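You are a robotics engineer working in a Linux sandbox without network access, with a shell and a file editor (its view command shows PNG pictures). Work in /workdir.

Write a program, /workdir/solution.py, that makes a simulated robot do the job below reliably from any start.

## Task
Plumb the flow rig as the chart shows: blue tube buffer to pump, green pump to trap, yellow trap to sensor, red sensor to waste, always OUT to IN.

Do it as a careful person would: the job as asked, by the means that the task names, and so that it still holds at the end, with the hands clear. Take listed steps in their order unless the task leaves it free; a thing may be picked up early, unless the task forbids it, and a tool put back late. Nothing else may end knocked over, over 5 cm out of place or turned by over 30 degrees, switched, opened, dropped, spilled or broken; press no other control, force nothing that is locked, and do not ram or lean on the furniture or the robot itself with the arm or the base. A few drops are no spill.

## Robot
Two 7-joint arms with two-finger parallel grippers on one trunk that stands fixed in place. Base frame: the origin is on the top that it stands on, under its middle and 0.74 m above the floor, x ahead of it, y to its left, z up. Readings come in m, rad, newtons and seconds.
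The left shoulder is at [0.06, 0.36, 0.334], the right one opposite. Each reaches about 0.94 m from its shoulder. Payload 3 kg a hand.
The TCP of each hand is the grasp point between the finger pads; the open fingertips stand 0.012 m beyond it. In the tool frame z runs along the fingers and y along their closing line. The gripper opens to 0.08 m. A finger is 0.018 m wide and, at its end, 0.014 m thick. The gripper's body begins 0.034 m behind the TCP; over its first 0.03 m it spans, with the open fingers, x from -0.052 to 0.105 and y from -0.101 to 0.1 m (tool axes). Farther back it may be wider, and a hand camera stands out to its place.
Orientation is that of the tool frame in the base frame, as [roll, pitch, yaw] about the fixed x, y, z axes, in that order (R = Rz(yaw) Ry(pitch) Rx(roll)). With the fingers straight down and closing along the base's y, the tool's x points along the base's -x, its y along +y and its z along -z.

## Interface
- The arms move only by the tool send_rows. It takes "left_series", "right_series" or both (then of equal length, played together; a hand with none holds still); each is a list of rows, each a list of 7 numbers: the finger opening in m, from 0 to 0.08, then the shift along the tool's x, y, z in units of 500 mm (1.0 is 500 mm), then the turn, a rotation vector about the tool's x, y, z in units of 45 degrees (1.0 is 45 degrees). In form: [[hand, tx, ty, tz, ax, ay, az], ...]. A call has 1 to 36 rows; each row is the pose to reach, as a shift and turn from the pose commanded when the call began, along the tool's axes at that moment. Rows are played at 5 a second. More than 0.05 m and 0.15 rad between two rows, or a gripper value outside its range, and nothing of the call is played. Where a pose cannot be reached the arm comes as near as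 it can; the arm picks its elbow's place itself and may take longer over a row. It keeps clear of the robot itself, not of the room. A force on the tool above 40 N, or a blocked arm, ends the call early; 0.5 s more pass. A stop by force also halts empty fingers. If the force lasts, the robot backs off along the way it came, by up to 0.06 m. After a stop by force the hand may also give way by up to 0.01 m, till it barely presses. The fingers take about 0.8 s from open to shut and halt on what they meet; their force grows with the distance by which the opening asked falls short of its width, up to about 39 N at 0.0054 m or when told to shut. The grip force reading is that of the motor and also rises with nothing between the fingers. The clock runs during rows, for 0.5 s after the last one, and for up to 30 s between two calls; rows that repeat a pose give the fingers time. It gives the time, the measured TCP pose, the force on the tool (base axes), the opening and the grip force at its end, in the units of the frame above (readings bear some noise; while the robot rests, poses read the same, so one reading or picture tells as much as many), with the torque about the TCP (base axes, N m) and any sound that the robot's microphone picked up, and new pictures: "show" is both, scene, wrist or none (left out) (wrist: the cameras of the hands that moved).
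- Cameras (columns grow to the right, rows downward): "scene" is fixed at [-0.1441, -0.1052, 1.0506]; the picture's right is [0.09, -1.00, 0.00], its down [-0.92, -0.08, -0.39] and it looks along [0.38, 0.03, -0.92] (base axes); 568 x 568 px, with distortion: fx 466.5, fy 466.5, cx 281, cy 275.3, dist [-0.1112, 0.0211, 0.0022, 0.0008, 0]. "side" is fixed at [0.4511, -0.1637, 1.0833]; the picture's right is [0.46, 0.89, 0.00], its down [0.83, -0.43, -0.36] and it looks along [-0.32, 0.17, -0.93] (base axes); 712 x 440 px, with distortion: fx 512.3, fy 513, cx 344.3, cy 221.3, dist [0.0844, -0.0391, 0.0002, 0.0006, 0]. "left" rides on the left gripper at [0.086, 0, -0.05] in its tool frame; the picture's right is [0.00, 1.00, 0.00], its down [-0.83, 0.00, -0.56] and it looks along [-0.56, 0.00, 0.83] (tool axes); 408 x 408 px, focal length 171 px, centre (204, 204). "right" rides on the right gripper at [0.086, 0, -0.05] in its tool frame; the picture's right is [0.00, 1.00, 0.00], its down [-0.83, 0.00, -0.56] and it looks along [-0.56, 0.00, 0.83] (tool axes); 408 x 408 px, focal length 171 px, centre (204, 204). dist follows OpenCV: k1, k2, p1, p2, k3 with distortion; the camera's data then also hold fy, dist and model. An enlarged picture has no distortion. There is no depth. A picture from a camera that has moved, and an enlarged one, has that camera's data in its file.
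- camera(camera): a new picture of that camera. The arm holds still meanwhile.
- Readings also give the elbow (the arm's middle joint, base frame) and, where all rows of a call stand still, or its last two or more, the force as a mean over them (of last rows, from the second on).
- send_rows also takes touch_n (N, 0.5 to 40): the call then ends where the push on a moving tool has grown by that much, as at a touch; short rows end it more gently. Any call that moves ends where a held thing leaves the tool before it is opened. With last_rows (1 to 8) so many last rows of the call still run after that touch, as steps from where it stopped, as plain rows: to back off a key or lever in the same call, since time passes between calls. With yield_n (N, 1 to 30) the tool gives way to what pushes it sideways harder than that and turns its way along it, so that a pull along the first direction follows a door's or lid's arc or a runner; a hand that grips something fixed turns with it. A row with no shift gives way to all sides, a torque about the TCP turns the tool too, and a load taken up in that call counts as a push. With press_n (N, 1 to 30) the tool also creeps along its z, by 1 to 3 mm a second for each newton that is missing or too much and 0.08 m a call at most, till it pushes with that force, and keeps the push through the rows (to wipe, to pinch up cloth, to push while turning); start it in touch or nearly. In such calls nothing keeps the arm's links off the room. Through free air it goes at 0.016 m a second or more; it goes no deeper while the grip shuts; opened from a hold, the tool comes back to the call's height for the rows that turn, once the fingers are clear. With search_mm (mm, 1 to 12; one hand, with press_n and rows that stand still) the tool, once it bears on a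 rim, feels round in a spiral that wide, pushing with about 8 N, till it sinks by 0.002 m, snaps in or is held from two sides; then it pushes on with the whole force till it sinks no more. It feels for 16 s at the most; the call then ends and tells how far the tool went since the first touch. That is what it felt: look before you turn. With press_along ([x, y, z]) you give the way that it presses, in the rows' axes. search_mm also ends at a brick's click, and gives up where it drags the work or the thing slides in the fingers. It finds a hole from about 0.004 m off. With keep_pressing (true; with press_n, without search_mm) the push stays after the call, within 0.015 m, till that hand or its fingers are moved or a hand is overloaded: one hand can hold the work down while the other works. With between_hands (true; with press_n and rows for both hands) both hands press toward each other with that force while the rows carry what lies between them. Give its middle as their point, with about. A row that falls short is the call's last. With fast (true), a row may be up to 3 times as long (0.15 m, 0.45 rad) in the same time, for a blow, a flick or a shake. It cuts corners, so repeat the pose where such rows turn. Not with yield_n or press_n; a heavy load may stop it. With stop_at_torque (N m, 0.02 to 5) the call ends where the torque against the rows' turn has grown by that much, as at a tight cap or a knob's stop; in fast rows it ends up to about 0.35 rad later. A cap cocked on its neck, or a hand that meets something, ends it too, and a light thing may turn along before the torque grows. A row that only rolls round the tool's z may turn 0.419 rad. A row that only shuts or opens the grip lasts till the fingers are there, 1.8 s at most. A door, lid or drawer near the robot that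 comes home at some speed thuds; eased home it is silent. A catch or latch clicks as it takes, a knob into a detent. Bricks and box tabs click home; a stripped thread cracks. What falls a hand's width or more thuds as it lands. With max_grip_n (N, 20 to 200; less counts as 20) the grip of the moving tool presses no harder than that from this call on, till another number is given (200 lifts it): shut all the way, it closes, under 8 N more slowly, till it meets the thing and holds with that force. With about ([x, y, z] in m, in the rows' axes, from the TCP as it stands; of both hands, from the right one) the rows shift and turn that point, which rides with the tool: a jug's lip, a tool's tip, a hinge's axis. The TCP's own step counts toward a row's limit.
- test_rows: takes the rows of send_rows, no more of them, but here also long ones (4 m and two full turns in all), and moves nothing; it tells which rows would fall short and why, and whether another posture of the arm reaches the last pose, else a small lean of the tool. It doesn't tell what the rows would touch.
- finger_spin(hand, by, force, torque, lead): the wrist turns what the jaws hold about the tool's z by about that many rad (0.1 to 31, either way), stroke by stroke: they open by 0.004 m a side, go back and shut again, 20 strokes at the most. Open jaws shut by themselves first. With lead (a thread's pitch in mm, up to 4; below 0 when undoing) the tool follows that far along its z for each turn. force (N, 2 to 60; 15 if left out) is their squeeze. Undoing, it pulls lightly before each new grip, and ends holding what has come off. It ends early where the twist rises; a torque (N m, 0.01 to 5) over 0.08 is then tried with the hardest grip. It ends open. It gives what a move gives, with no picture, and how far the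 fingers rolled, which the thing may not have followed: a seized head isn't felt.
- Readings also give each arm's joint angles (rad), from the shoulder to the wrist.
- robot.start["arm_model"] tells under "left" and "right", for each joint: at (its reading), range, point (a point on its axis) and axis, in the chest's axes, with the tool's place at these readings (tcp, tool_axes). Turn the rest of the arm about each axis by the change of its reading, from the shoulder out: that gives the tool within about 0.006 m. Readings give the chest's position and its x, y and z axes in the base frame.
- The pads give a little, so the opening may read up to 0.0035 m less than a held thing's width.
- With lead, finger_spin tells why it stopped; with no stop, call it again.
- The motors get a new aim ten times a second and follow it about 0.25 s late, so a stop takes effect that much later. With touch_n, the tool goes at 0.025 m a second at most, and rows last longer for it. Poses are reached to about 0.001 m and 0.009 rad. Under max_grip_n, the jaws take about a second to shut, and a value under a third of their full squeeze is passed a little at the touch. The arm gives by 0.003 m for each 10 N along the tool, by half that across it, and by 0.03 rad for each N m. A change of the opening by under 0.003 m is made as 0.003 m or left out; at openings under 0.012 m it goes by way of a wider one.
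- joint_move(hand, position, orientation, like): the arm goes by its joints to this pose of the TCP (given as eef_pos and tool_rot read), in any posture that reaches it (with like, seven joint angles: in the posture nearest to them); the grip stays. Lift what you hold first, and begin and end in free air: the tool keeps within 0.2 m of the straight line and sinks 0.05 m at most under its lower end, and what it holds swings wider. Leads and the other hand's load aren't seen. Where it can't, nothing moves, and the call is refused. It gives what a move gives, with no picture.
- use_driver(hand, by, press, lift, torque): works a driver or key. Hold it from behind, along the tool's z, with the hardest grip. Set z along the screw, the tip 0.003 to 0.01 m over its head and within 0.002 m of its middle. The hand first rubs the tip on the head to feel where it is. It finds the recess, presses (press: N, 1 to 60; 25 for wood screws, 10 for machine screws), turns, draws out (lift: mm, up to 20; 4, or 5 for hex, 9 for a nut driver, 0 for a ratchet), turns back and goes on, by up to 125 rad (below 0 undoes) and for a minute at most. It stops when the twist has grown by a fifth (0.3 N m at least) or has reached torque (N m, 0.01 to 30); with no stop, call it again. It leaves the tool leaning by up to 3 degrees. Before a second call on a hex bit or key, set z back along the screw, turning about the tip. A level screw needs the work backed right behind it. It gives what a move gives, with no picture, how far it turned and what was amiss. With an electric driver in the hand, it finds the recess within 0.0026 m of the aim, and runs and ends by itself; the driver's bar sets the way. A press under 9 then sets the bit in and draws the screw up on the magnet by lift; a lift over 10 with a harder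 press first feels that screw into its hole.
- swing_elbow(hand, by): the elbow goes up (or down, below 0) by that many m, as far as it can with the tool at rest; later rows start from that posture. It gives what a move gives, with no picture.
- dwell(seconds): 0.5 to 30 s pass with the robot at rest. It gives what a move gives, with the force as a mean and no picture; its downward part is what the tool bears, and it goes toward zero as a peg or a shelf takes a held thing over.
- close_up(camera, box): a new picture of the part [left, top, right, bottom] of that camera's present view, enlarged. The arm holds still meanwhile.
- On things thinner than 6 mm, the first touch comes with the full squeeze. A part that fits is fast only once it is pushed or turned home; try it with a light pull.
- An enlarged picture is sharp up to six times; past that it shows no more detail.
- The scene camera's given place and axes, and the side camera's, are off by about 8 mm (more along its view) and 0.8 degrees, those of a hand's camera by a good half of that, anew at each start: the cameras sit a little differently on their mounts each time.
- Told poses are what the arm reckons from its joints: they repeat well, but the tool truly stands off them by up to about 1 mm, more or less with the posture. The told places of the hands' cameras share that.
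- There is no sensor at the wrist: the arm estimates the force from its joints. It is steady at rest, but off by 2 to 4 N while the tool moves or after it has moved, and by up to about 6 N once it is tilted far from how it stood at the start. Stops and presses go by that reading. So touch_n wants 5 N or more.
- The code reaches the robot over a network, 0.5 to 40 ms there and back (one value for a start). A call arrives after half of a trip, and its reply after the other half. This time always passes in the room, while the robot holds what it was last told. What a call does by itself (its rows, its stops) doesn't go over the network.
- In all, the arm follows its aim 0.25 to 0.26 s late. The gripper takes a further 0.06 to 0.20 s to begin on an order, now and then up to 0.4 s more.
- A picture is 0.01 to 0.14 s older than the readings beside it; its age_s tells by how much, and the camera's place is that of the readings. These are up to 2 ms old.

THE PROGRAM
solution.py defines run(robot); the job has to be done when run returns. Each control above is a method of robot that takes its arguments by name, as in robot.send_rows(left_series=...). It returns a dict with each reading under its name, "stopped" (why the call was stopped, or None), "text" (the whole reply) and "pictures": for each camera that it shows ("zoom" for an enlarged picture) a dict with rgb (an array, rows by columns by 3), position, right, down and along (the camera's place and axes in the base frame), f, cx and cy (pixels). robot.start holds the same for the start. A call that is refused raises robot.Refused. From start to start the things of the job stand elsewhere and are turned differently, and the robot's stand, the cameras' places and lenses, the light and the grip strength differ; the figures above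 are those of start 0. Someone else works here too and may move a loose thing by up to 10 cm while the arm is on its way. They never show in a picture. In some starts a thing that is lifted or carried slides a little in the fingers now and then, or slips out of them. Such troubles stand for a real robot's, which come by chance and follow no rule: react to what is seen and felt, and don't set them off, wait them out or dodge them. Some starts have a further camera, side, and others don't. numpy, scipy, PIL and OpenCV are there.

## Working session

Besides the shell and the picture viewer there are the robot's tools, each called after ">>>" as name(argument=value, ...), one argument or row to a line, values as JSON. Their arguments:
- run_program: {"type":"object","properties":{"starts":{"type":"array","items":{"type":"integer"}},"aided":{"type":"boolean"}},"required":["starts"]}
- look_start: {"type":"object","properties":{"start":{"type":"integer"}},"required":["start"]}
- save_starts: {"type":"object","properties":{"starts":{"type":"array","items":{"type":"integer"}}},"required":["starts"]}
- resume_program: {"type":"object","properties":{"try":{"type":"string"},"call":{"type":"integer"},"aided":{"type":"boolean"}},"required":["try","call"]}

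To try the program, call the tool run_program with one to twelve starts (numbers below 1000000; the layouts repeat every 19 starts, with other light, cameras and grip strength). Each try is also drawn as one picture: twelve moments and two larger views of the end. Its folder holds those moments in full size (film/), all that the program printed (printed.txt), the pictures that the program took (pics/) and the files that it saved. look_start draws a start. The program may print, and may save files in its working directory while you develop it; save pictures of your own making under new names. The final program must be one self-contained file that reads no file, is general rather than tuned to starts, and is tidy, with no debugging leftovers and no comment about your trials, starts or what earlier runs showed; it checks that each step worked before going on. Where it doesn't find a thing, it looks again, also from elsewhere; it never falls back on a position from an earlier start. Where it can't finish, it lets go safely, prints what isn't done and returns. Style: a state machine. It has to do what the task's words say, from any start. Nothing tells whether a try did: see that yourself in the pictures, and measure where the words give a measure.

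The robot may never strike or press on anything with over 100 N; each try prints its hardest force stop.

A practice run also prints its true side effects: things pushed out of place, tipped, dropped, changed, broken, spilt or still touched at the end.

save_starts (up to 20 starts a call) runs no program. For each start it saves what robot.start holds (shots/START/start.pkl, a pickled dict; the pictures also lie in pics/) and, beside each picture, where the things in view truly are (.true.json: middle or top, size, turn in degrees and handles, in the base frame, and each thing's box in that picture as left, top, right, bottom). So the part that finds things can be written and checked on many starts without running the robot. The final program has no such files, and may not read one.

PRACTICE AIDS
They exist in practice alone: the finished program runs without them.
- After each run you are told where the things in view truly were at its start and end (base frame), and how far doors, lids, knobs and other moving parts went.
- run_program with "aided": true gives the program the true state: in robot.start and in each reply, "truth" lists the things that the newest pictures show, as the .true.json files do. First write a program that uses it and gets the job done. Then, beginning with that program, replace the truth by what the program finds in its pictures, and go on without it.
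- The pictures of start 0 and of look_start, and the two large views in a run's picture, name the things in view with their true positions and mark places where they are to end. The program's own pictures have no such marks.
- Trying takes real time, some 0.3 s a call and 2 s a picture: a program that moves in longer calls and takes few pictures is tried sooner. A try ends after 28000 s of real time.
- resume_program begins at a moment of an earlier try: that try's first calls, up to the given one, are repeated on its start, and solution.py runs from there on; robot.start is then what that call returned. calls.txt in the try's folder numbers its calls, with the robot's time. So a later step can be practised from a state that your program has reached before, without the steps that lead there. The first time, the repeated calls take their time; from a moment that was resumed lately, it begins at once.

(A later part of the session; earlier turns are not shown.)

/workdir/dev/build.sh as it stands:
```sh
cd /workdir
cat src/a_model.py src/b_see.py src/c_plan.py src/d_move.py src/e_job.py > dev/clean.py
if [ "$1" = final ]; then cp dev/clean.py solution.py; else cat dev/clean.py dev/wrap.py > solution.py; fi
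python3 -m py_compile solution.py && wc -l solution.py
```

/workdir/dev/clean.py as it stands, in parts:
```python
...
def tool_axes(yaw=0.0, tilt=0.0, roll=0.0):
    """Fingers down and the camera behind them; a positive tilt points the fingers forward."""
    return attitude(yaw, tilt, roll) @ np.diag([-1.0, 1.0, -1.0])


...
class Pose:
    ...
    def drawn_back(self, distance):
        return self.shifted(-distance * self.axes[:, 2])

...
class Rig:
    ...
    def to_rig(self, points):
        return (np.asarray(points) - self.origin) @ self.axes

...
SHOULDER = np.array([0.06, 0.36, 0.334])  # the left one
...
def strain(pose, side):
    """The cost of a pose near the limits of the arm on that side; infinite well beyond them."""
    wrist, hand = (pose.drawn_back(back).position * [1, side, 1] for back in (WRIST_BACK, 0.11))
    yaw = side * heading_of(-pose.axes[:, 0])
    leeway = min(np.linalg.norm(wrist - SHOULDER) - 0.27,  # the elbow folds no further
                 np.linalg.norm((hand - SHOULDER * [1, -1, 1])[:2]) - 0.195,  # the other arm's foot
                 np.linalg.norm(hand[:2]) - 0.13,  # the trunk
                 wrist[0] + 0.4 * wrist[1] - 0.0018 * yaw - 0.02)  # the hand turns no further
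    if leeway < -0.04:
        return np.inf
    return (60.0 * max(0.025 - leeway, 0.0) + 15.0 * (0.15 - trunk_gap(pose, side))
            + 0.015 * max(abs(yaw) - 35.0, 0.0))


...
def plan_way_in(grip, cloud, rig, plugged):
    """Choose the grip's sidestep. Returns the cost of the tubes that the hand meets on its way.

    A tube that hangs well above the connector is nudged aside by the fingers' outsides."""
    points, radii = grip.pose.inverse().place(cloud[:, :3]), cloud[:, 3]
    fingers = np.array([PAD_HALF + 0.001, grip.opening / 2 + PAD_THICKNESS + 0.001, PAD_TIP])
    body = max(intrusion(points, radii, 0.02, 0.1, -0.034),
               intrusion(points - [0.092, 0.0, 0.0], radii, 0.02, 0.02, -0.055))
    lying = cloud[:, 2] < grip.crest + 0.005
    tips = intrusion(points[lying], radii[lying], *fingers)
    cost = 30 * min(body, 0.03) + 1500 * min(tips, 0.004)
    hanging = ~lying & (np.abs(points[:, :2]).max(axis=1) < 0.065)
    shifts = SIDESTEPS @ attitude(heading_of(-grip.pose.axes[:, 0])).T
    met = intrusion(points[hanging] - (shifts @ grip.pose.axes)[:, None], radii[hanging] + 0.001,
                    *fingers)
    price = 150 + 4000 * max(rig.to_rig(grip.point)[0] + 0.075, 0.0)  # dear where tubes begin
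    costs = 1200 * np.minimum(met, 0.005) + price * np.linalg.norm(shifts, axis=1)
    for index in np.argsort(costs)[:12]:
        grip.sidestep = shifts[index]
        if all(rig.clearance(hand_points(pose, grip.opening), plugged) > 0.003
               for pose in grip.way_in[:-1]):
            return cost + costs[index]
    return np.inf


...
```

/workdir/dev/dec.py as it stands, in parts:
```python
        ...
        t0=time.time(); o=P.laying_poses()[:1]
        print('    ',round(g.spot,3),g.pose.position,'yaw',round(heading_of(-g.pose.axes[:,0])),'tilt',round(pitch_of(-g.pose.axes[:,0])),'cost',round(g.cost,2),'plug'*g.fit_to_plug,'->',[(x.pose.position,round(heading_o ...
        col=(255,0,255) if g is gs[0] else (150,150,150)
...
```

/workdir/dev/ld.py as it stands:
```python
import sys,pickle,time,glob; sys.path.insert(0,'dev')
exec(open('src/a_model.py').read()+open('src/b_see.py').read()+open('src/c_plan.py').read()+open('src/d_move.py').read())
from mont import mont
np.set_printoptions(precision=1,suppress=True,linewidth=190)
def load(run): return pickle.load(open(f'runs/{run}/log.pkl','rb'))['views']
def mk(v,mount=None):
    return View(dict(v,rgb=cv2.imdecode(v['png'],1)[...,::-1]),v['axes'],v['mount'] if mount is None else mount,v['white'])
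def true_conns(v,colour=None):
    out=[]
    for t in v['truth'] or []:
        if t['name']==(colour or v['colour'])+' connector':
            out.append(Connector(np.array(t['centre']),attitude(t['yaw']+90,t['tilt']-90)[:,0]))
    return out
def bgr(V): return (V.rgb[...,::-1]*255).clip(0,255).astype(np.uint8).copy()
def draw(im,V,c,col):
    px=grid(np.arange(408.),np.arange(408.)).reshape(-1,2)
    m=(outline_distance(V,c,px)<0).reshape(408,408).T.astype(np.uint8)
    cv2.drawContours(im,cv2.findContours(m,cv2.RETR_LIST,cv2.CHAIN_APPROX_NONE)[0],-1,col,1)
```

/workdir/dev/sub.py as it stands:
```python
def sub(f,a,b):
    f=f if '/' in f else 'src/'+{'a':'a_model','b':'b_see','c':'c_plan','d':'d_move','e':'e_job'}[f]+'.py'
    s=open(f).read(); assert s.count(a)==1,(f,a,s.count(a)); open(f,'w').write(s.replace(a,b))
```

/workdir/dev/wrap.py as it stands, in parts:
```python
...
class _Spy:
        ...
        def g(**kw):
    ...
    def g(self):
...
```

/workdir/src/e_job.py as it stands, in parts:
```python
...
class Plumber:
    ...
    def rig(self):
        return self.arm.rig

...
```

View /workdir/v/a.png

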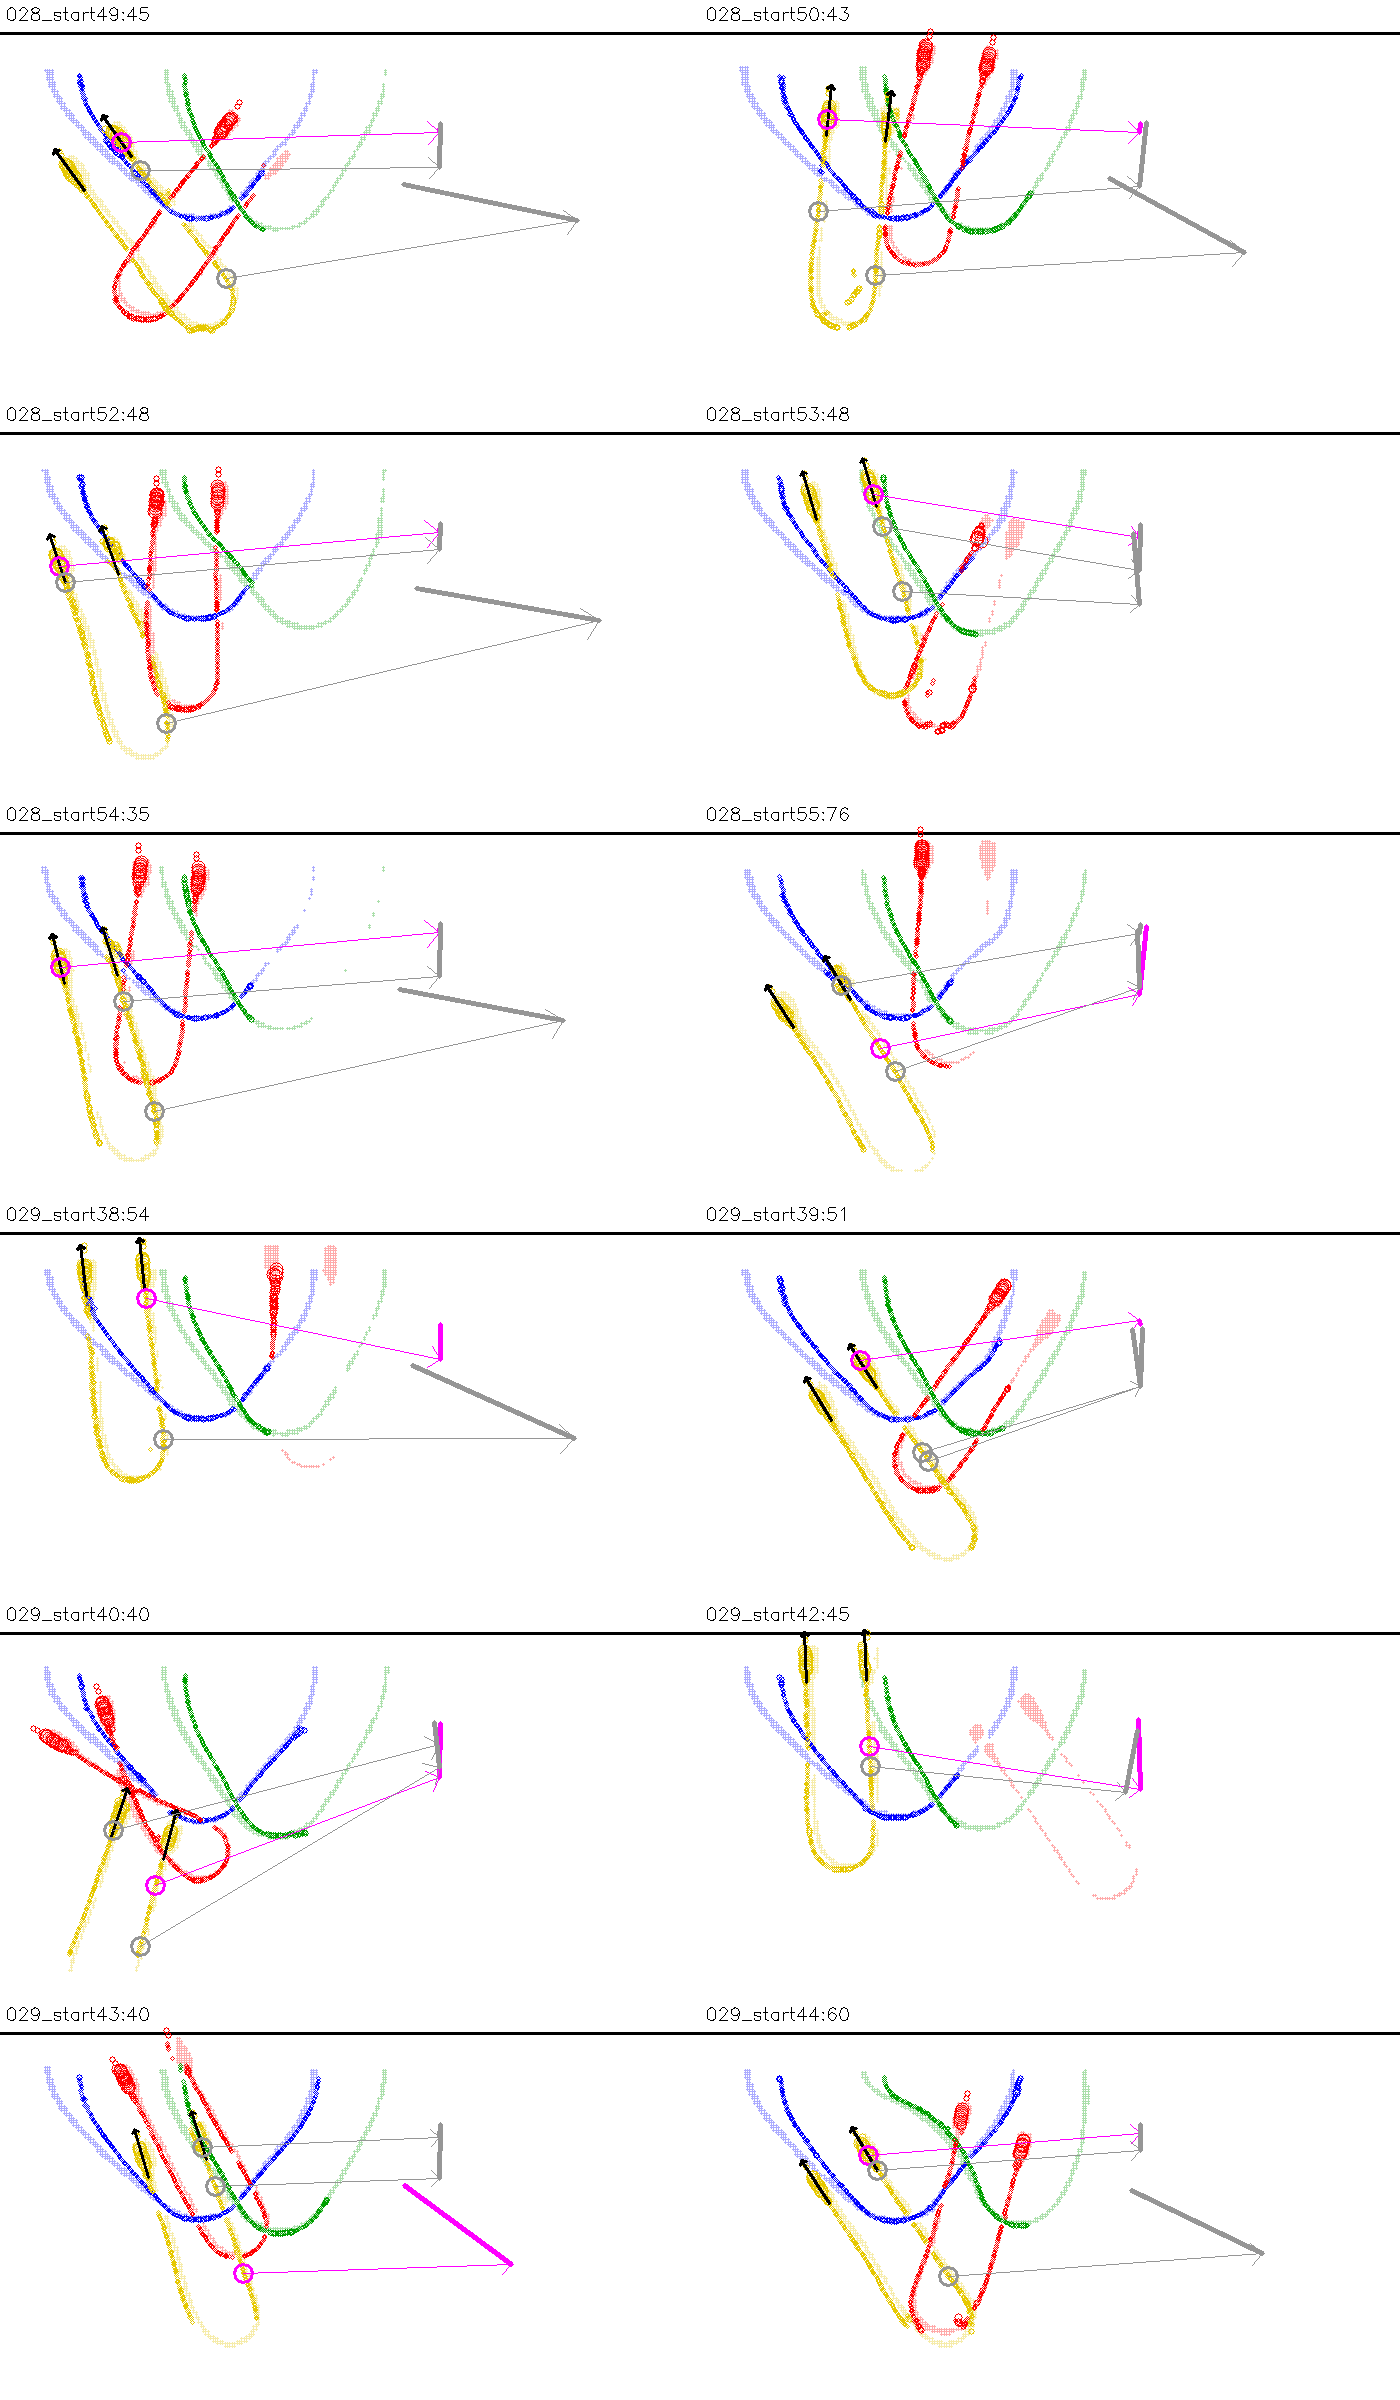

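```bash
cd /workdir && cat > dev/fold.py <<'EOF'
exec(open('dev/ld.py').read())
import re
np.set_printoptions(precision=3)
R=[]
for f in glob.glob('runs/02[1489]*/dev.txt'):
    for l in open(f):
        m=re.match(r'\s+#(\d+) \S+ send (\w).* p \[([^]]*)\] \[([^]]*)\] F .* q \[([^]]*)\](.*)',l)
        if not m: continue
        s=1 if m[2]=='l' else -1; p=np.array(m[3].split(),float); e=np.array(m[4].split(),float); q=np.array(m[5].split(),float)
        P=Pose(p,tool_axes(*e)); w=P.drawn_back(0.21).position*[1,s,1]-SHOULDER
        R.append((np.linalg.norm(w),np.hypot(*w[:2]),q[3],q[5],q[4]*s,'body' in m[6],p[0],p[1]*s,p[2],e[0]*s,e[1],f[5:16],int(m[1])))
R.sort(key=lambda r:r[1]); seen=set()
for r in R:
    k=(r[11],round(r[6],2),round(r[7],2),round(r[8]/0.03))
    if k in seen or r[1]>0.285 or r[8]>0.2: continue
    seen.add(k); print(' '.join(f'{x:.3f}' if i in(0,1,6,7,8) else str(x) for i,x in enumerate(r)))
EOF
python3 dev/fold.py | head -70
```

```text
0.218 0.198 2.9 0.2 2.2 False 0.227 0.204 0.038 0.3 13.0 024_start34 1028
0.232 0.201 2.9 0.4 2.2 False 0.232 0.204 0.015 0.4 13.1 024_start34 1026
0.226 0.213 3.0 0.2 2.0 False 0.223 0.181 0.054 0.6 13.1 024_start34 1023
0.233 0.218 2.8 0.2 -2.4 False 0.226 0.123 0.064 -21.2 26.1 024_start30 957
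0.244 0.229 2.8 -0.0 -2.2 False 0.137 0.128 0.041 -20.3 7.4 021_start24 193
0.240 0.230 2.9 -0.1 -2.0 False 0.134 0.128 0.055 -20.3 6.6 021_start24 189
0.254 0.232 3.0 -0.5 -1.0 False 0.175 0.107 0.050 -12.1 30.2 029_start44 1136
0.238 0.233 3.0 -0.2 -1.4 False 0.139 0.110 0.077 -26.4 12.5 021_start24 164
0.255 0.233 2.8 0.2 2.1 False 0.248 0.137 0.055 -0.1 34.2 021_start25 193
0.253 0.233 2.8 0.2 -2.4 False 0.228 0.110 0.048 -21.0 25.9 024_start30 962
0.254 0.234 3.0 -0.6 1.0 False 0.247 0.139 0.056 -0.0 32.1 021_start29 140
0.254 0.234 3.0 -0.5 0.9 False 0.163 0.108 0.040 -15.1 22.9 029_start38 689
0.240 0.234 3.0 -0.4 1.6 True 0.163 0.108 0.089 -15.1 22.9 029_start38 696
0.255 0.235 3.0 -0.5 0.9 False 0.173 0.105 0.041 -14.8 22.8 029_start38 686
0.237 0.235 2.8 -0.3 -2.3 False 0.154 0.110 0.102 -26.4 12.6 021_start24 166
0.240 0.236 3.0 -0.4 1.6 True 0.163 0.105 0.092 -14.8 22.8 029_start38 707
0.254 0.236 3.0 -0.5 1.0 False 0.239 0.138 0.055 -0.1 28.4 021_start29 137
0.254 0.236 3.0 -0.5 1.0 False 0.241 0.138 0.054 -0.1 28.2 021_start26 122
0.250 0.237 2.9 0.1 2.0 False 0.250 0.138 0.075 -0.3 31.6 021_start25 196
0.258 0.238 3.0 -0.5 0.9 False 0.172 0.105 0.042 -14.6 22.8 029_start38 685
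0.274 0.239 2.9 1.1 1.9 False 0.033 0.121 0.015 6.3 -28.0 021_start28 220
0.257 0.240 3.0 -0.5 0.9 False 0.247 0.137 0.056 -0.1 28.1 021_start26 125
0.255 0.240 3.0 -0.5 1.0 False 0.240 0.139 0.055 0.4 24.4 024_start35 126
0.267 0.240 2.7 0.3 -2.4 False 0.237 0.105 0.027 -21.5 25.9 024_start30 960
0.251 0.240 3.0 -0.4 1.1 False 0.251 0.138 0.075 -0.4 28.7 021_start29 143
0.249 0.241 2.9 0.1 1.9 False 0.248 0.139 0.082 0.1 26.1 021_start26 503
0.256 0.241 3.0 -0.4 0.9 False 0.239 0.138 0.055 0.1 24.5 028_start54 126
0.250 0.241 2.9 0.2 1.8 False 0.248 0.139 0.082 0.3 26.0 021_start28 994
0.267 0.242 3.0 1.0 1.7 False 0.045 0.122 0.036 6.3 -28.0 021_start28 222
0.262 0.242 2.8 0.2 2.1 False 0.263 0.138 0.055 -0.3 31.6 021_start25 194
0.258 0.243 3.0 -0.4 0.9 False 0.246 0.138 0.056 0.4 24.4 024_start35 129
0.262 0.244 3.0 -0.5 0.9 False 0.262 0.138 0.055 -0.4 28.8 021_start29 142
0.258 0.244 3.0 -0.4 0.9 False 0.239 0.138 0.054 -0.3 20.1 028_start52 173
0.263 0.244 3.0 1.0 1.7 False 0.052 0.123 0.051 5.8 -28.0 021_start28 218
0.263 0.244 2.8 0.3 2.4 False 0.122 0.042 0.052 70.0 -27.9 028_start52 759
0.259 0.246 3.0 -0.4 0.9 False 0.246 0.138 0.058 0.2 22.2 028_start54 129
0.262 0.246 2.9 0.3 2.0 False 0.262 0.139 0.054 -0.2 26.0 021_start28 995
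0.277 0.246 3.0 1.5 1.6 False 0.138 0.224 0.017 101.8 26.0 029_start40 903
0.267 0.247 2.7 0.4 2.6 False 0.176 0.031 0.051 -83.8 30.1 028_start53 84
0.261 0.247 3.0 -0.4 0.9 False 0.239 0.138 0.054 -0.0 20.2 024_start31 270
0.263 0.247 2.8 0.3 2.0 False 0.261 0.138 0.054 0.2 26.0 021_start26 505
0.265 0.247 3.0 1.0 1.6 False 0.059 0.121 0.053 6.3 -28.0 021_start28 345
0.258 0.248 3.0 0.9 1.7 False 0.163 0.136 0.053 -40.7 -0.2 029_start40 820
0.258 0.248 2.9 0.2 1.9 False 0.262 0.138 0.076 0.3 25.8 021_start26 508
0.269 0.250 2.7 0.4 2.6 False 0.173 0.027 0.051 -82.4 30.1 024_start34 109
0.265 0.250 2.9 0.4 2.0 False 0.265 0.138 0.054 -0.2 25.1 021_start28 997
0.263 0.250 3.0 -0.4 1.0 False 0.248 0.138 0.056 0.1 20.3 028_start52 176
0.273 0.250 2.7 0.3 2.5 False 0.117 0.033 0.039 70.4 -28.1 028_start52 764
0.266 0.251 2.8 0.5 -2.3 False 0.145 0.041 0.053 -70.9 22.3 028_start50 120
0.267 0.251 2.8 0.3 2.0 False 0.266 0.138 0.054 0.2 25.5 021_start26 507
0.265 0.252 3.0 -0.4 0.9 False 0.248 0.138 0.055 0.4 19.8 024_start31 274
0.264 0.253 3.0 -0.3 1.0 False 0.235 0.138 0.053 0.0 15.3 028_start50 169
0.265 0.253 2.8 -0.0 2.1 False 0.247 0.136 0.057 -0.3 19.2 028_start55 352
0.265 0.253 3.0 -0.3 0.9 False 0.240 0.139 0.055 0.1 15.3 024_start32 153
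0.261 0.255 3.0 -0.3 1.2 False 0.260 0.139 0.081 0.1 19.7 024_start35 132
0.279 0.255 2.7 0.5 2.6 False 0.175 0.024 0.037 -83.5 29.8 028_start53 89
0.269 0.255 3.0 -0.3 -0.8 False 0.237 0.132 0.055 5.6 22.4 021_start28 802
0.269 0.255 3.0 -0.4 0.6 False 0.159 0.066 0.053 -31.8 21.9 021_start28 881
0.267 0.255 3.0 -0.3 0.9 False 0.240 0.138 0.053 0.0 14.8 021_start28 147
0.277 0.255 3.0 -0.3 0.8 False 0.210 0.109 0.037 -1.1 26.1 024_start33 4535
0.270 0.256 3.0 -0.3 -0.8 False 0.147 0.080 0.053 -18.3 22.2 029_start42 58
0.281 0.256 2.7 0.5 2.6 False 0.176 0.023 0.036 -83.5 29.8 028_start53 88
0.281 0.256 2.7 0.5 2.6 False 0.175 0.020 0.037 -82.8 30.1 024_start34 114
0.281 0.256 2.7 0.5 2.6 False 0.174 0.020 0.038 -82.8 30.1 024_start34 113
0.278 0.256 3.0 1.6 1.5 False 0.140 0.214 0.039 101.8 26.0 029_start40 906
0.276 0.257 2.8 0.5 -2.3 False 0.146 0.036 0.038 -70.8 21.9 028_start50 125
0.276 0.257 3.0 -0.5 0.3 False 0.164 0.064 0.038 -32.0 21.9 021_start28 885
0.268 0.257 3.0 -0.3 0.9 False 0.249 0.140 0.054 -0.3 15.3 024_start32 156
0.277 0.258 3.0 -0.3 -0.5 False 0.151 0.077 0.038 -18.7 21.9 029_start42 62
0.289 0.258 3.0 -0.4 0.6 False 0.220 0.109 0.016 -1.1 26.1 024_start33 4533
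```

```bash
cd /workdir && python3 - <<'EOF'
exec(open('dev/sub.py').read())
sub('c','''    price = 150 + 4000 * max(rig.to_rig(grip.point)[0] + 0.075, 0.0)  # dear where tubes begin
    costs = 1200 * np.minimum(met, 0.005) + price * np.linalg.norm(shifts, axis=1)
''','''    nudges = np.linalg.norm(shifts, axis=1)
    price = 100 + 4000 * max(rig.to_rig(grip.point)[0] + 0.075, 0.0)  # dear where tubes begin
    costs = 1500 * np.minimum(met, 0.008) + (price + 6000 * nudges) * nudges
''')
sub('c','''    leeway = min(np.linalg.norm(wrist - SHOULDER) - 0.27,  # the elbow folds no further
''','''    leeway = min(np.linalg.norm((wrist - SHOULDER)[:2]) - 0.26,  # the elbow folds no further
''')
sub('dev/dec.py',"'plug'*g.fit_to_plug,","'plug'*g.fit_to_plug,g.sidestep[:2],")
EOF
sh dev/build.sh; python3 dev/dec.py 028_start49:45 028_start50:43 028_start52:48 028_start53:48 028_start54:35 028_start55:76 029_start38:54 029_start39:51 029_start40:40 029_start42:45 029_start43:40 029_start44:60 | cut -c1-200 | sed 's/array//g'
```

```text
1825 solution.py
parking True None
028_start49:45 yellow tube in SENSOR IN right [(([0.167, 0.234, 0.006]), 36), (([0.195, 0.194, 0.006]), 35)] 1418 1.7
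     -0.007 [0.161 0.23  0.016] yaw 66 tilt 26 cost 5.91 plug [0. 0.] -> [(([ 0.198, -0.075,  0.017]), 0, ([ 0.205, -0.075,  0.006]), 3.2)] 0.7
     -0.045 [0.13  0.208 0.015] yaw 38 tilt 13 cost 10.1  [0. 0.] -> [(([ 0.16 , -0.075,  0.02 ]), 0, ([ 0.205, -0.075,  0.006]), 3.1)] 0.7
     -0.151 [0.076 0.103 0.015] yaw 30 tilt -15 cost 7.15  [0. 0.] -> [(([ 0.125, -0.175,  0.033]), 75, ([ 0.156, -0.03 ,  0.006]), 10.7)] 0.9
parking True None
028_start50:43 yellow tube in SENSOR IN right [(([0.216, 0.184, 0.006]), -6), (([0.211, 0.135, 0.006]), -6)] 1194 1.6
     -0.007 [0.209 0.185 0.015] yaw -6 tilt 7 cost 4.76 plug [ 0.007 -0.007] -> [(([ 0.198, -0.075,  0.016]), 0, ([ 0.205, -0.075,  0.006]), 3.0)] 0.9
     -0.084 [0.132 0.193 0.016] yaw -22 tilt -28 cost 8.74  [0. 0.] -> [(([ 0.153, -0.075,  0.021]), -30, ([ 0.206, -0.081,  0.006]), 4.9)] 0.9
     -0.133 [0.079 0.145 0.016] yaw -3 tilt -28 cost 6.69  [0. 0.] -> [(([ 0.098, -0.162,  0.021]), 45, ([ 0.16 , -0.05 ,  0.006]), 8.7)] 0.9
parking True None
028_start52:48 yellow tube in SENSOR IN right [(([0.176, 0.244, 0.006]), 18), (([0.183, 0.2  , 0.006]), 20)] 1037 1.2
     -0.007 [0.169 0.242 0.016] yaw 48 tilt 26 cost 6.84 plug [0. 0.] -> [(([ 0.198, -0.075,  0.017]), 0, ([ 0.205, -0.075,  0.006]), 3.2)] 0.6
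     -0.021 [0.156 0.237 0.015] yaw 18 tilt -15 cost 10.22  [0. 0.] -> [(([ 0.184, -0.075,  0.016]), 0, ([ 0.205, -0.075,  0.006]), 3.0)] 0.8
     -0.155 [0.039 0.153 0.016] yaw -12 tilt -28 cost 7.65  [0. 0.] -> [(([ 0.125, -0.205,  0.034]), 75, ([ 0.152, -0.055,  0.006]), 10.8)] 0.8
parking True None
028_start53:48 yellow tube in SENSOR IN right [(([0.229, 0.2  , 0.006]), 16), (([0.24 , 0.15 , 0.007]), 17)] 946 1.1
     -0.011 [0.219 0.197 0.015] yaw 6 tilt 7 cost 7.42 plug [ 0.009 -0.011] -> [(([ 0.194, -0.075,  0.016]), 0, ([ 0.205, -0.075,  0.006]), 3.0)] 0.8
     -0.08 [0.164 0.127 0.013] yaw 18 tilt 0 cost 7.33  [-0.004  0.011] -> [(([ 0.153, -0.06 ,  0.018]), -30, ([ 0.208, -0.07 ,  0.007]), 4.4)] 0.7
     -0.096 [0.149 0.123 0.013] yaw 16 tilt 0 cost 7.28  [-0.009  0.004] -> [(([ 0.138, -0.075,  0.018]), -30, ([ 0.197, -0.07 ,  0.007]), 5.9)] 0.7
parking True None
028_start54:35 yellow tube in SENSOR IN right [(([0.176, 0.243, 0.006]), 13), (([0.182, 0.2  , 0.008]), 17)] 1040 1.2
     -0.007 [0.169 0.241 0.015] yaw 13 tilt 7 cost 6.92 plug [0. 0.] -> [(([ 0.198, -0.075,  0.016]), 0, ([ 0.205, -0.075,  0.006]), 3.0)] 0.8
     -0.044 [0.14  0.189 0.016] yaw -29 tilt -28 cost 7.05  [0. 0.] -> [(([ 0.162, -0.075,  0.018]), 0, ([ 0.205, -0.075,  0.006]), 3.0)] 0.8
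     -0.14 [0.048 0.163 0.016] yaw -19 tilt -28 cost 7.79  [0. 0.] -> [(([ 0.125, -0.178,  0.017]), 75, ([ 0.151, -0.041,  0.007]), 9.5)] 0.8
parking True None
028_start55:76 yellow tube in SENSOR IN right [(([0.136, 0.225, 0.006]), 33), (([0.16 , 0.177, 0.007]), 31)] 1389 1.3
     -0.007 [0.154 0.173 0.015] yaw 31 tilt 13 cost 6.48 plug [0. 0.] -> [(([ 0.197, -0.075,  0.016]), 0, ([ 0.204, -0.075,  0.006]), 3.0)] 0.8
     -0.069 [0.101 0.142 0.013] yaw 31 tilt 0 cost 5.04  [0. 0.] -> [(([ 0.146, -0.074,  0.018]), -15, ([ 0.203, -0.081,  0.007]), 3.8)] 0.7
     -0.092 [0.082 0.129 0.015] yaw 31 tilt -15 cost 5.53  [0. 0.] -> [(([ 0.152, -0.075,  0.02 ]), -30, ([ 0.199, -0.073,  0.007]), 5.9)] 0.8
parking True None
029_start38:54 yellow tube in SENSOR IN right [(([0.255, 0.173, 0.006]), 5), (([0.25 , 0.222, 0.006]), 6)] 645 0.9
     -0.029 [0.226 0.17  0.015] yaw 8 tilt 13 cost 4.29  [0. 0.] -> [(([ 0.176, -0.075,  0.016]), 0, ([ 0.205, -0.075,  0.006]), 3.0)] 0.7
     -0.148 [0.109 0.156 0.016] yaw 3 tilt -28 cost 7.1  [0. 0.] -> [(([ 0.111, -0.184,  0.032]), 60, ([ 0.171, -0.052,  0.006]), 9.2)] 0.8
parking True None
029_start39:51 yellow tube in SENSOR IN right [(([0.142, 0.193, 0.006]), 30), (([0.17 , 0.156, 0.007]), 32)] 1590 1.7
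     -0.007 [0.136 0.19  0.015] yaw 30 tilt 13 cost 5.6 plug [-0.003  0.005] -> [(([ 0.198, -0.075,  0.016]), 0, ([ 0.205, -0.075,  0.006]), 3.0)] 0.8
     -0.088 [0.098 0.106 0.016] yaw 35 tilt -28 cost 5.47  [0. 0.] -> [(([ 0.153, -0.075,  0.017]), -30, ([ 0.201, -0.077,  0.007]), 5.4)] 0.8
     -0.096 [0.091 0.101 0.016] yaw 34 tilt -28 cost 5.7  [0. 0.] -> [(([ 0.153, -0.075,  0.017]), -30, ([ 0.2  , -0.069,  0.007]), 6.3)] 0.8
parking True None
029_start40:40 yellow tube in SENSOR IN right [(([0.131, 0.192, 0.006]), -18), (([0.113, 0.15 , 0.007]), -15)] 743 1.1
     -0.016 [0.116 0.197 0.016] yaw -38 tilt -28 cost 5.86  [0. 0.] -> [(([ 0.188, -0.075,  0.017]), 0, ([ 0.205, -0.075,  0.006]), 3.3)] 0.9
     -0.045 [0.07  0.162 0.016] yaw -14 tilt -28 cost 4.55  [0. 0.] -> [(([ 0.161, -0.075,  0.018]), 0, ([ 0.205, -0.075,  0.006]), 3.0)] 0.9
     -0.097 [0.019 0.175 0.016] yaw -16 tilt -28 cost 6.95  [0. 0.] -> [(([ 0.168, -0.075,  0.021]), -30, ([ 0.206, -0.071,  0.007]), 6.5)] 0.8
parking True None
029_start42:45 yellow tube in SENSOR IN right [(([0.26 , 0.204, 0.006]), 2), (([0.262, 0.154, 0.006]), 2)] 643 0.9
     -0.076 [0.187 0.15  0.015] yaw 5 tilt 13 cost 4.99  [0. 0.] -> [(([ 0.15 , -0.075,  0.033]), -15, ([ 0.209, -0.074,  0.006]), 4.5)] 0.6
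     -0.094 [0.169 0.149 0.015] yaw -13 tilt -15 cost 5.94  [0. 0.] -> [(([ 0.148, -0.063,  0.02 ]), -45, ([ 0.199, -0.073,  0.006]), 5.6)] 0.8
parking True None
029_start43:40 yellow tube in SENSOR IN right [(([0.18 , 0.174, 0.006]), 16), (([0.196, 0.126, 0.006]), 17)] 1444 1.4
     -0.007 [0.174 0.172 0.017] yaw -24 tilt 0 cost 10.75  [ 0.012 -0.012] -> [(([ 0.198, -0.075,  0.018]), 0, ([ 0.205, -0.075,  0.006]), 3.0)] 0.8
     -0.045 [0.153 0.112 0.013] yaw 20 tilt 0 cost 8.13  [-0.006  0.017] -> [(([ 0.159, -0.075,  0.016]), 0, ([ 0.205, -0.075,  0.006]), 3.0)] 0.8
     -0.122 [0.081 0.088 0.016] yaw 18 tilt -28 cost 6.38  [0. 0.] -> [(([ 0.088, -0.135,  0.018]), 30, ([ 0.154, -0.045,  0.006]), 8.5)] 0.8
parking True None
029_start44:60 yellow tube in SENSOR IN right [(([0.184, 0.154, 0.006]), 31), (([0.157, 0.195, 0.006]), 33)] 1552 1.7
     -0.007 [0.179 0.151 0.015] yaw 31 tilt 13 cost 0.0 plug [0. 0.] -> [(([ 0.197, -0.075,  0.016]), 0, ([ 0.204, -0.075,  0.006]), 3.2)] 0.8
     -0.021 [0.167 0.144 0.015] yaw 31 tilt 13 cost 3.97  [0. 0.] -> [(([ 0.183, -0.075,  0.016]), 0, ([ 0.204, -0.075,  0.006]), 3.2)] 0.8
     -0.128 [0.078 0.085 0.016] yaw 38 tilt -28 cost 6.58  [0. 0.] -> [(([ 0.099, -0.175,  0.033]), 45, ([ 0.15 , -0.068,  0.006]), 9.7)] 0.9
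```

>>> run_program(
  starts=[38,40,44,49,52,53],
  aided=true,
)

```text
start 38: the program ran to its end; ended at 1018 s after 701 calls; force stops 0; side effects: none; picture: runs/031_start38/film.png
truly, at the start (base frame, m): yellow tube middle [0.148, 0.188, 0.003]; yellow connector middle [0.249, 0.223, 0.007], turned -84.0 degrees; yellow connector middle [0.254, 0.173, 0.007], turned -84.0 degrees; red tube middle [0.149, 0.017, 0.003]; red connector middle [0.247, 0.064, 0.007], turned -75.0 degrees; red connector middle [0.253, 0.018, 0.007], turned -75.0 degrees; blue tube middle [0.14, -0.062, 0.003]; blue connector middle [0.248, -0.047, 0.007], turned -92.0 degrees; blue connector middle [0.239, -0.093, 0.007], turned -94.0 degrees; green tube middle [0.035, -0.101, 0.004]; green connector middle [0.134, -0.059, 0.007], turned -80.0 degrees; green connector middle [0.141, -0.112, 0.007], turned -82.0 degrees; plumbing chart middle [0.519, 0.045, 0.133], turned -86.0 degrees
truly, at the end (base frame, m): yellow tube middle [0.175, -0.002, 0.028]; yellow connector middle [0.269, 0.086, 0.047], turned -90.0 degrees; yellow connector middle [0.269, -0.086, 0.047], turned -90.0 degrees; red tube middle [0.169, -0.177, 0.025]; red connector middle [0.269, -0.138, 0.047], turned -90.0 degrees; red connector middle [0.269, -0.224, 0.047], turned -90.0 degrees; blue tube middle [0.18, 0.126, 0.025]; blue connector middle [0.269, 0.224, 0.047], turned -90.0 degrees; blue connector middle [0.269, 0.026, 0.047], turned -90.0 degrees; green tube middle [0.175, 0.056, 0.024]; green connector middle [0.269, 0.138, 0.046], turned -91.0 degrees; green connector middle [0.269, -0.026, 0.047], turned -90.0 degrees
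All four tubes are plugged in.
0:svtP 1:svtPRI 2:svtsvsvtLsvtP 3:svtPR 4:svtP 5:svtLsvtLsvtLsvtLsvtLsvtLsvtP 6:svtLsvtPI 7:svtLsvtLsvtP

start 40: the program ran to its end; ended at 1151 s after 769 calls; force stops 0; side effects: none; picture: runs/031_start40/film.png
truly, at the start (base frame, m): yellow tube middle [0.024, 0.2, 0.003]; yellow connector middle [0.131, 0.192, 0.007], turned -108.0 degrees; yellow connector middle [0.115, 0.145, 0.007], turned -108.0 degrees; red tube middle [0.125, 0.006, 0.005]; red connector middle [0.214, 0.067, 0.007], turned -71.0 degrees; red connector middle [0.231, 0.014, 0.007], turned -70.0 degrees; blue tube middle [0.137, 0.01, 0.004]; blue connector middle [0.238, -0.027, 0.006], turned -124.0 degrees; blue connector middle [0.209, -0.068, 0.006], turned -123.0 degrees; green tube middle [0.059, -0.181, 0.003]; green connector middle [0.162, -0.155, 0.007], turned -90.0 degrees; green connector middle [0.163, -0.205, 0.007], turned -90.0 degrees; plumbing chart middle [0.522, -0.006, 0.133], turned -88.0 degrees
truly, at the end (base frame, m): yellow tube middle [0.178, -0.011, 0.028]; yellow connector middle [0.269, 0.086, 0.047], turned -90.0 degrees; yellow connector middle [0.269, -0.086, 0.047], turned -89.0 degrees; red tube middle [0.169, -0.184, 0.025]; red connector middle [0.269, -0.138, 0.047], turned -90.0 degrees; red connector middle [0.269, -0.224, 0.047], turned -90.0 degrees; blue tube middle [0.18, 0.122, 0.025]; blue connector middle [0.268, 0.224, 0.047], turned -88.0 degrees; blue connector middle [0.269, 0.026, 0.047], turned -90.0 degrees; green tube middle [0.174, 0.056, 0.025]; green connector middle [0.269, 0.138, 0.047], turned -90.0 degrees; green connector middle [0.268, -0.025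, 0.046], turned -92.0 degrees
All four tubes are plugged in.
0:svtP 1:svtP 2:svtP 3:svtLsvtP 4:svtsvsvtLsvtP 5:svtLsvtLsvtLsvtLsvtLsvtLsvtLsvtLsvtLsvtLsvtP 6:svtLsvtPI 7:svtLsvtP

start 44: the program ran to its end; ended at 1847 s after 1309 calls; force stops 0; side effects: none; picture: runs/031_start44/film.png
truly, at the start (base frame, m): yellow tube middle [0.084, 0.117, 0.004]; yellow connector middle [0.157, 0.195, 0.007], turned -57.0 degrees; yellow connector middle [0.185, 0.154, 0.007], turned -59.0 degrees; red tube middle [0.101, 0.074, 0.004]; red connector middle [0.216, 0.074, 0.007], turned -99.0 degrees; red connector middle [0.187, 0.024, 0.007], turned -99.0 degrees; blue tube middle [0.076, -0.106, 0.003]; blue connector middle [0.179, -0.079, 0.007], turned -89.0 degrees; blue connector middle [0.18, -0.129, 0.007], turned -89.0 degrees; green tube middle [0.146, -0.151, 0.003]; green connector middle [0.255, -0.138, 0.007], turned -124.0 degrees; green connector middle [0.228, -0.179, 0.007], turned -124.0 degrees; plumbing chart middle [0.519, 0.09, 0.133], turned -94.0 degrees
truly, at the end (base frame, m): yellow tube middle [0.177, 0.006, 0.025]; yellow connector middle [0.269, 0.086, 0.047], turned -90.0 degrees; yellow connector middle [0.269, -0.086, 0.047], turned -90.0 degrees; red tube middle [0.171, -0.18, 0.031]; red connector middle [0.269, -0.224, 0.047], turned 90.0 degrees; red connector middle [0.269, -0.138, 0.047], turned 90.0 degrees; blue tube middle [0.181, 0.119, 0.025]; blue connector middle [0.269, 0.224, 0.047], turned -90.0 degrees; blue connector middle [0.269, 0.026, 0.047], turned -90.0 degrees; green tube middle [0.184, 0.033, 0.027]; green connector middle [0.269, 0.138, 0.047], turned -90.0 degrees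; green connector middle [0.269, -0.026, 0.047], turned -90.0 degrees
carry: stopped in row 18 (right hand): the arm was blocked (forearm on the robot's body); the commanded pose is now the measured one
seek: the hand doesn't come up
lay_out: the tube is caught
All four tubes are plugged in.
0:svt!LsvtPRI 1:svsvtsvtLsvtLsvtsvtLsvtLsvtLsvtP 2:svtLsvtsvtLsvtLsvtLsvtP 3:svtLsvtP 4:svsvtLsvtPLvtLvtPRI 5:svtLsvtLsvtLsvtLsvtLsvtLsvtLsvtLs!svtP 6:svtLsvtLsvtPI 7:svtsvtL!svtLsvtP

start 49: the program ran to its end; ended at 2001 s after 1603 calls; force stops 0; side effects: none; picture: runs/031_start49/film.png
truly, at the start (base frame, m): yellow tube middle [0.096, 0.152, 0.005]; yellow connector middle [0.165, 0.233, 0.007], turned -54.0 degrees; yellow connector middle [0.194, 0.194, 0.007], turned -53.0 degrees; red tube middle [0.105, 0.141, 0.005]; red connector middle [0.204, 0.102, 0.007], turned -126.0 degrees; red connector middle [0.174, 0.059, 0.007], turned -125.0 degrees; blue tube middle [0.058, -0.087, 0.004]; blue connector middle [0.14, -0.018, 0.007], turned -63.0 degrees; blue connector middle [0.162, -0.063, 0.007], turned -63.0 degrees; green tube middle [0.14, -0.117, 0.003]; green connector middle [0.246, -0.13, 0.007], turned -110.0 degrees; green connector middle [0.229, -0.177, 0.007], turned -110.0 degrees; plumbing chart middle [0.508, -0.004, 0.133], turned -91.0 degrees
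truly, at the end (base frame, m): yellow tube middle [0.199, -0.023, 0.035]; yellow connector middle [0.265, 0.085, 0.047], turned 93.0 degrees; yellow connector middle [0.268, -0.086, 0.047], turned 87.0 degrees; red tube middle [0.198, -0.029, 0.037]; red connector middle [0.266, 0.043, 0.01], turned -126.0 degrees; red connector middle [0.269, -0.138, 0.047], turned -90.0 degrees; blue tube middle [0.214, 0.092, 0.044]; blue connector middle [0.268, 0.223, 0.047], turned -87.0 degrees; blue connector middle [0.269, 0.026, 0.047], turned -90.0 degrees; green tube middle [0.198, 0.022, 0.028]; green connector middle [0.269, 0.138, 0.047], turned -89.0 degrees; green connector middle [0.269, -0.026, 0.047], turned -89.0 degrees; plumbing chart middle [0.508, -0.004, 0.133], turned -91.0 degrees
lay_out: the tube is caught
DEV LIMIT
0:svtLvtP 1:svtP 2:svtP 3:svtLsvtP 4:svtP 5:svtLsvtLsvsvtLsvtP 6:svsvsvtLvtLvtLvtLvtLvtP 7:svtL!svtLvtLvtLvtLvtLsvtLvtLvtLvtLvtLvtLvtLvtLvtLvtLvtLvtLvtLvtLvtLvtLvtLvtLssvsvsvsfsvsvsvsfsvsvsvsfsvsvsvs

start 52: the program ran to its end; ended at 1943 s after 1497 calls; force stops 0; side effects: none; picture: runs/031_start52/film.png
truly, at the start (base frame, m): yellow tube middle [0.08, 0.19, 0.004]; yellow connector middle [0.175, 0.243, 0.007], turned -72.0 degrees; yellow connector middle [0.182, 0.199, 0.007], turned -70.0 degrees; red tube middle [0.123, 0.137, 0.004]; red connector middle [0.222, 0.161, 0.007], turned -95.0 degrees; red connector middle [0.23, 0.109, 0.007], turned -91.0 degrees; blue tube middle [0.067, -0.118, 0.003]; blue connector middle [0.151, -0.053, 0.007], turned -66.0 degrees; blue connector middle [0.172, -0.099, 0.007], turned -66.0 degrees; green tube middle [0.137, -0.152, 0.003]; green connector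 middle [0.239, -0.11, 0.007], turned -95.0 degrees; green connector middle [0.235, -0.16, 0.007], turned -95.0 degrees; plumbing chart middle [0.507, -0.003, 0.133], turned -91.0 degrees
truly, at the end (base frame, m): yellow tube middle [0.176, 0.001, 0.031]; yellow connector middle [0.269, -0.086, 0.047], turned 90.0 degrees; yellow connector middle [0.269, 0.086, 0.047], turned 90.0 degrees; red tube middle [0.175, -0.18, 0.03]; red connector middle [0.269, -0.138, 0.047], turned 91.0 degrees; red connector middle [0.269, -0.224, 0.047], turned 90.0 degrees; blue tube middle [0.188, 0.1, 0.032]; blue connector middle [0.269, 0.224, 0.047], turned -90.0 degrees; blue connector middle [0.269, 0.026, 0.046], turned -90.0 degrees; green tube middle [0.188, 0.025, 0.032]; green connector middle [0.269, 0.137, 0.047], turned -88.0 degrees; green connector middle [0.269, -0.026, 0.047], turned -90.0 degrees
lay_out: the tube is caught
All four tubes are plugged in.
0:svtLvtPR 1:svtPRI 2:svtLsvtP 3:svtP 4:svtL!svtLsvtP 5:svtLsvtLsvtLsvtLsvtLsvtLsvtLsvtP 6:svtP 7:svtLsvtLvsvtLsvtLvtLvtLvtLvtLvtLvtLvtLvtLvtLvtLvtLvtLvtLvtLvtLvtLvtLvtLvtLssvtLsvtLvtPI

start 53: the program ran to its end; ended at 2000 s after 1738 calls; force stops 0; side effects: rig green tube a on the floor; rig green tube b on the floor; rig yellow tube is still touched; picture: runs/031_start53/film.png
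truly, at the start (base frame, m): yellow tube middle [0.134, 0.146, 0.005]; yellow connector middle [0.229, 0.199, 0.007], turned -73.0 degrees; yellow connector middle [0.238, 0.149, 0.007], turned -74.0 degrees; red tube middle [0.099, 0.075, 0.004]; red connector middle [0.2, 0.053, 0.007], turned -118.0 degrees; red connector middle [0.185, 0.009, 0.007], turned -115.0 degrees; blue tube middle [0.121, -0.09, 0.003]; blue connector middle [0.228, -0.082, 0.007], turned -99.0 degrees; blue connector middle [0.22, -0.131, 0.007], turned -99.0 degrees; green tube middle [0.009, -0.2, 0.003]; green connector middle [0.097, -0.139, 0.007], turned -69.0 degrees; green connector middle [0.114, -0.186, 0.007], turned -69.0 degrees; plumbing chart middle [0.526, 0.012, 0.133], turned -89.0 degrees
truly, at the end (base frame, m): yellow tube middle [0.185, -0.006, 0.037]; yellow connector middle [0.266, 0.085, 0.047], turned 92.0 degrees; yellow connector middle [0.214, -0.01, 0.011], turned 16.0 degrees; red tube middle [0.132, 0.075, 0.005]; red connector middle [0.228, 0.087, 0.008], turned -127.0 degrees; red connector middle [0.236, 0.062, 0.007], turned -84.0 degrees; blue tube middle [0.179, 0.121, 0.027]; blue connector middle [0.269, 0.224, 0.047], turned -88.0 degrees; blue connector middle [0.269, 0.026, 0.047], turned -90.0 degrees; green tube middle [-0.131, -0.224, -0.72]; green connector middle [0.008, -0.174, -0.731], turned -127.0 degrees; green connector middle [-0.185, -0.164, -0.732], turned 48.0 degrees; plumbing chart middle [0.526, 0.012, 0.133], turned -89.0 degrees
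carry: the tube is caught
carry: the tube is caught
DEV LIMIT
0:svtP 1:svsvtLsvtP 2:svtPsvsvsvsvsvsvsvsvsvsvsvsvsvsvsvsvsvsvsvsvsvsvsvsvs 3:svtLvtPsvsvsvsvsvsvsvsvsvsvsvsvsvsvsvsvsvsvsvsvsvsvsvsvs 4:svtLsvtLvtLsvtsvtsvsvtP 5:svtLsvtLsvtLsvtLsvtLsvtLsvtLsvtLsvtLsvtLsvtsvtsvtsfsvtLsvtLsvsvtLsvt!sfsvt!sfsvtLsvtLsIsvt 6: 7:
```

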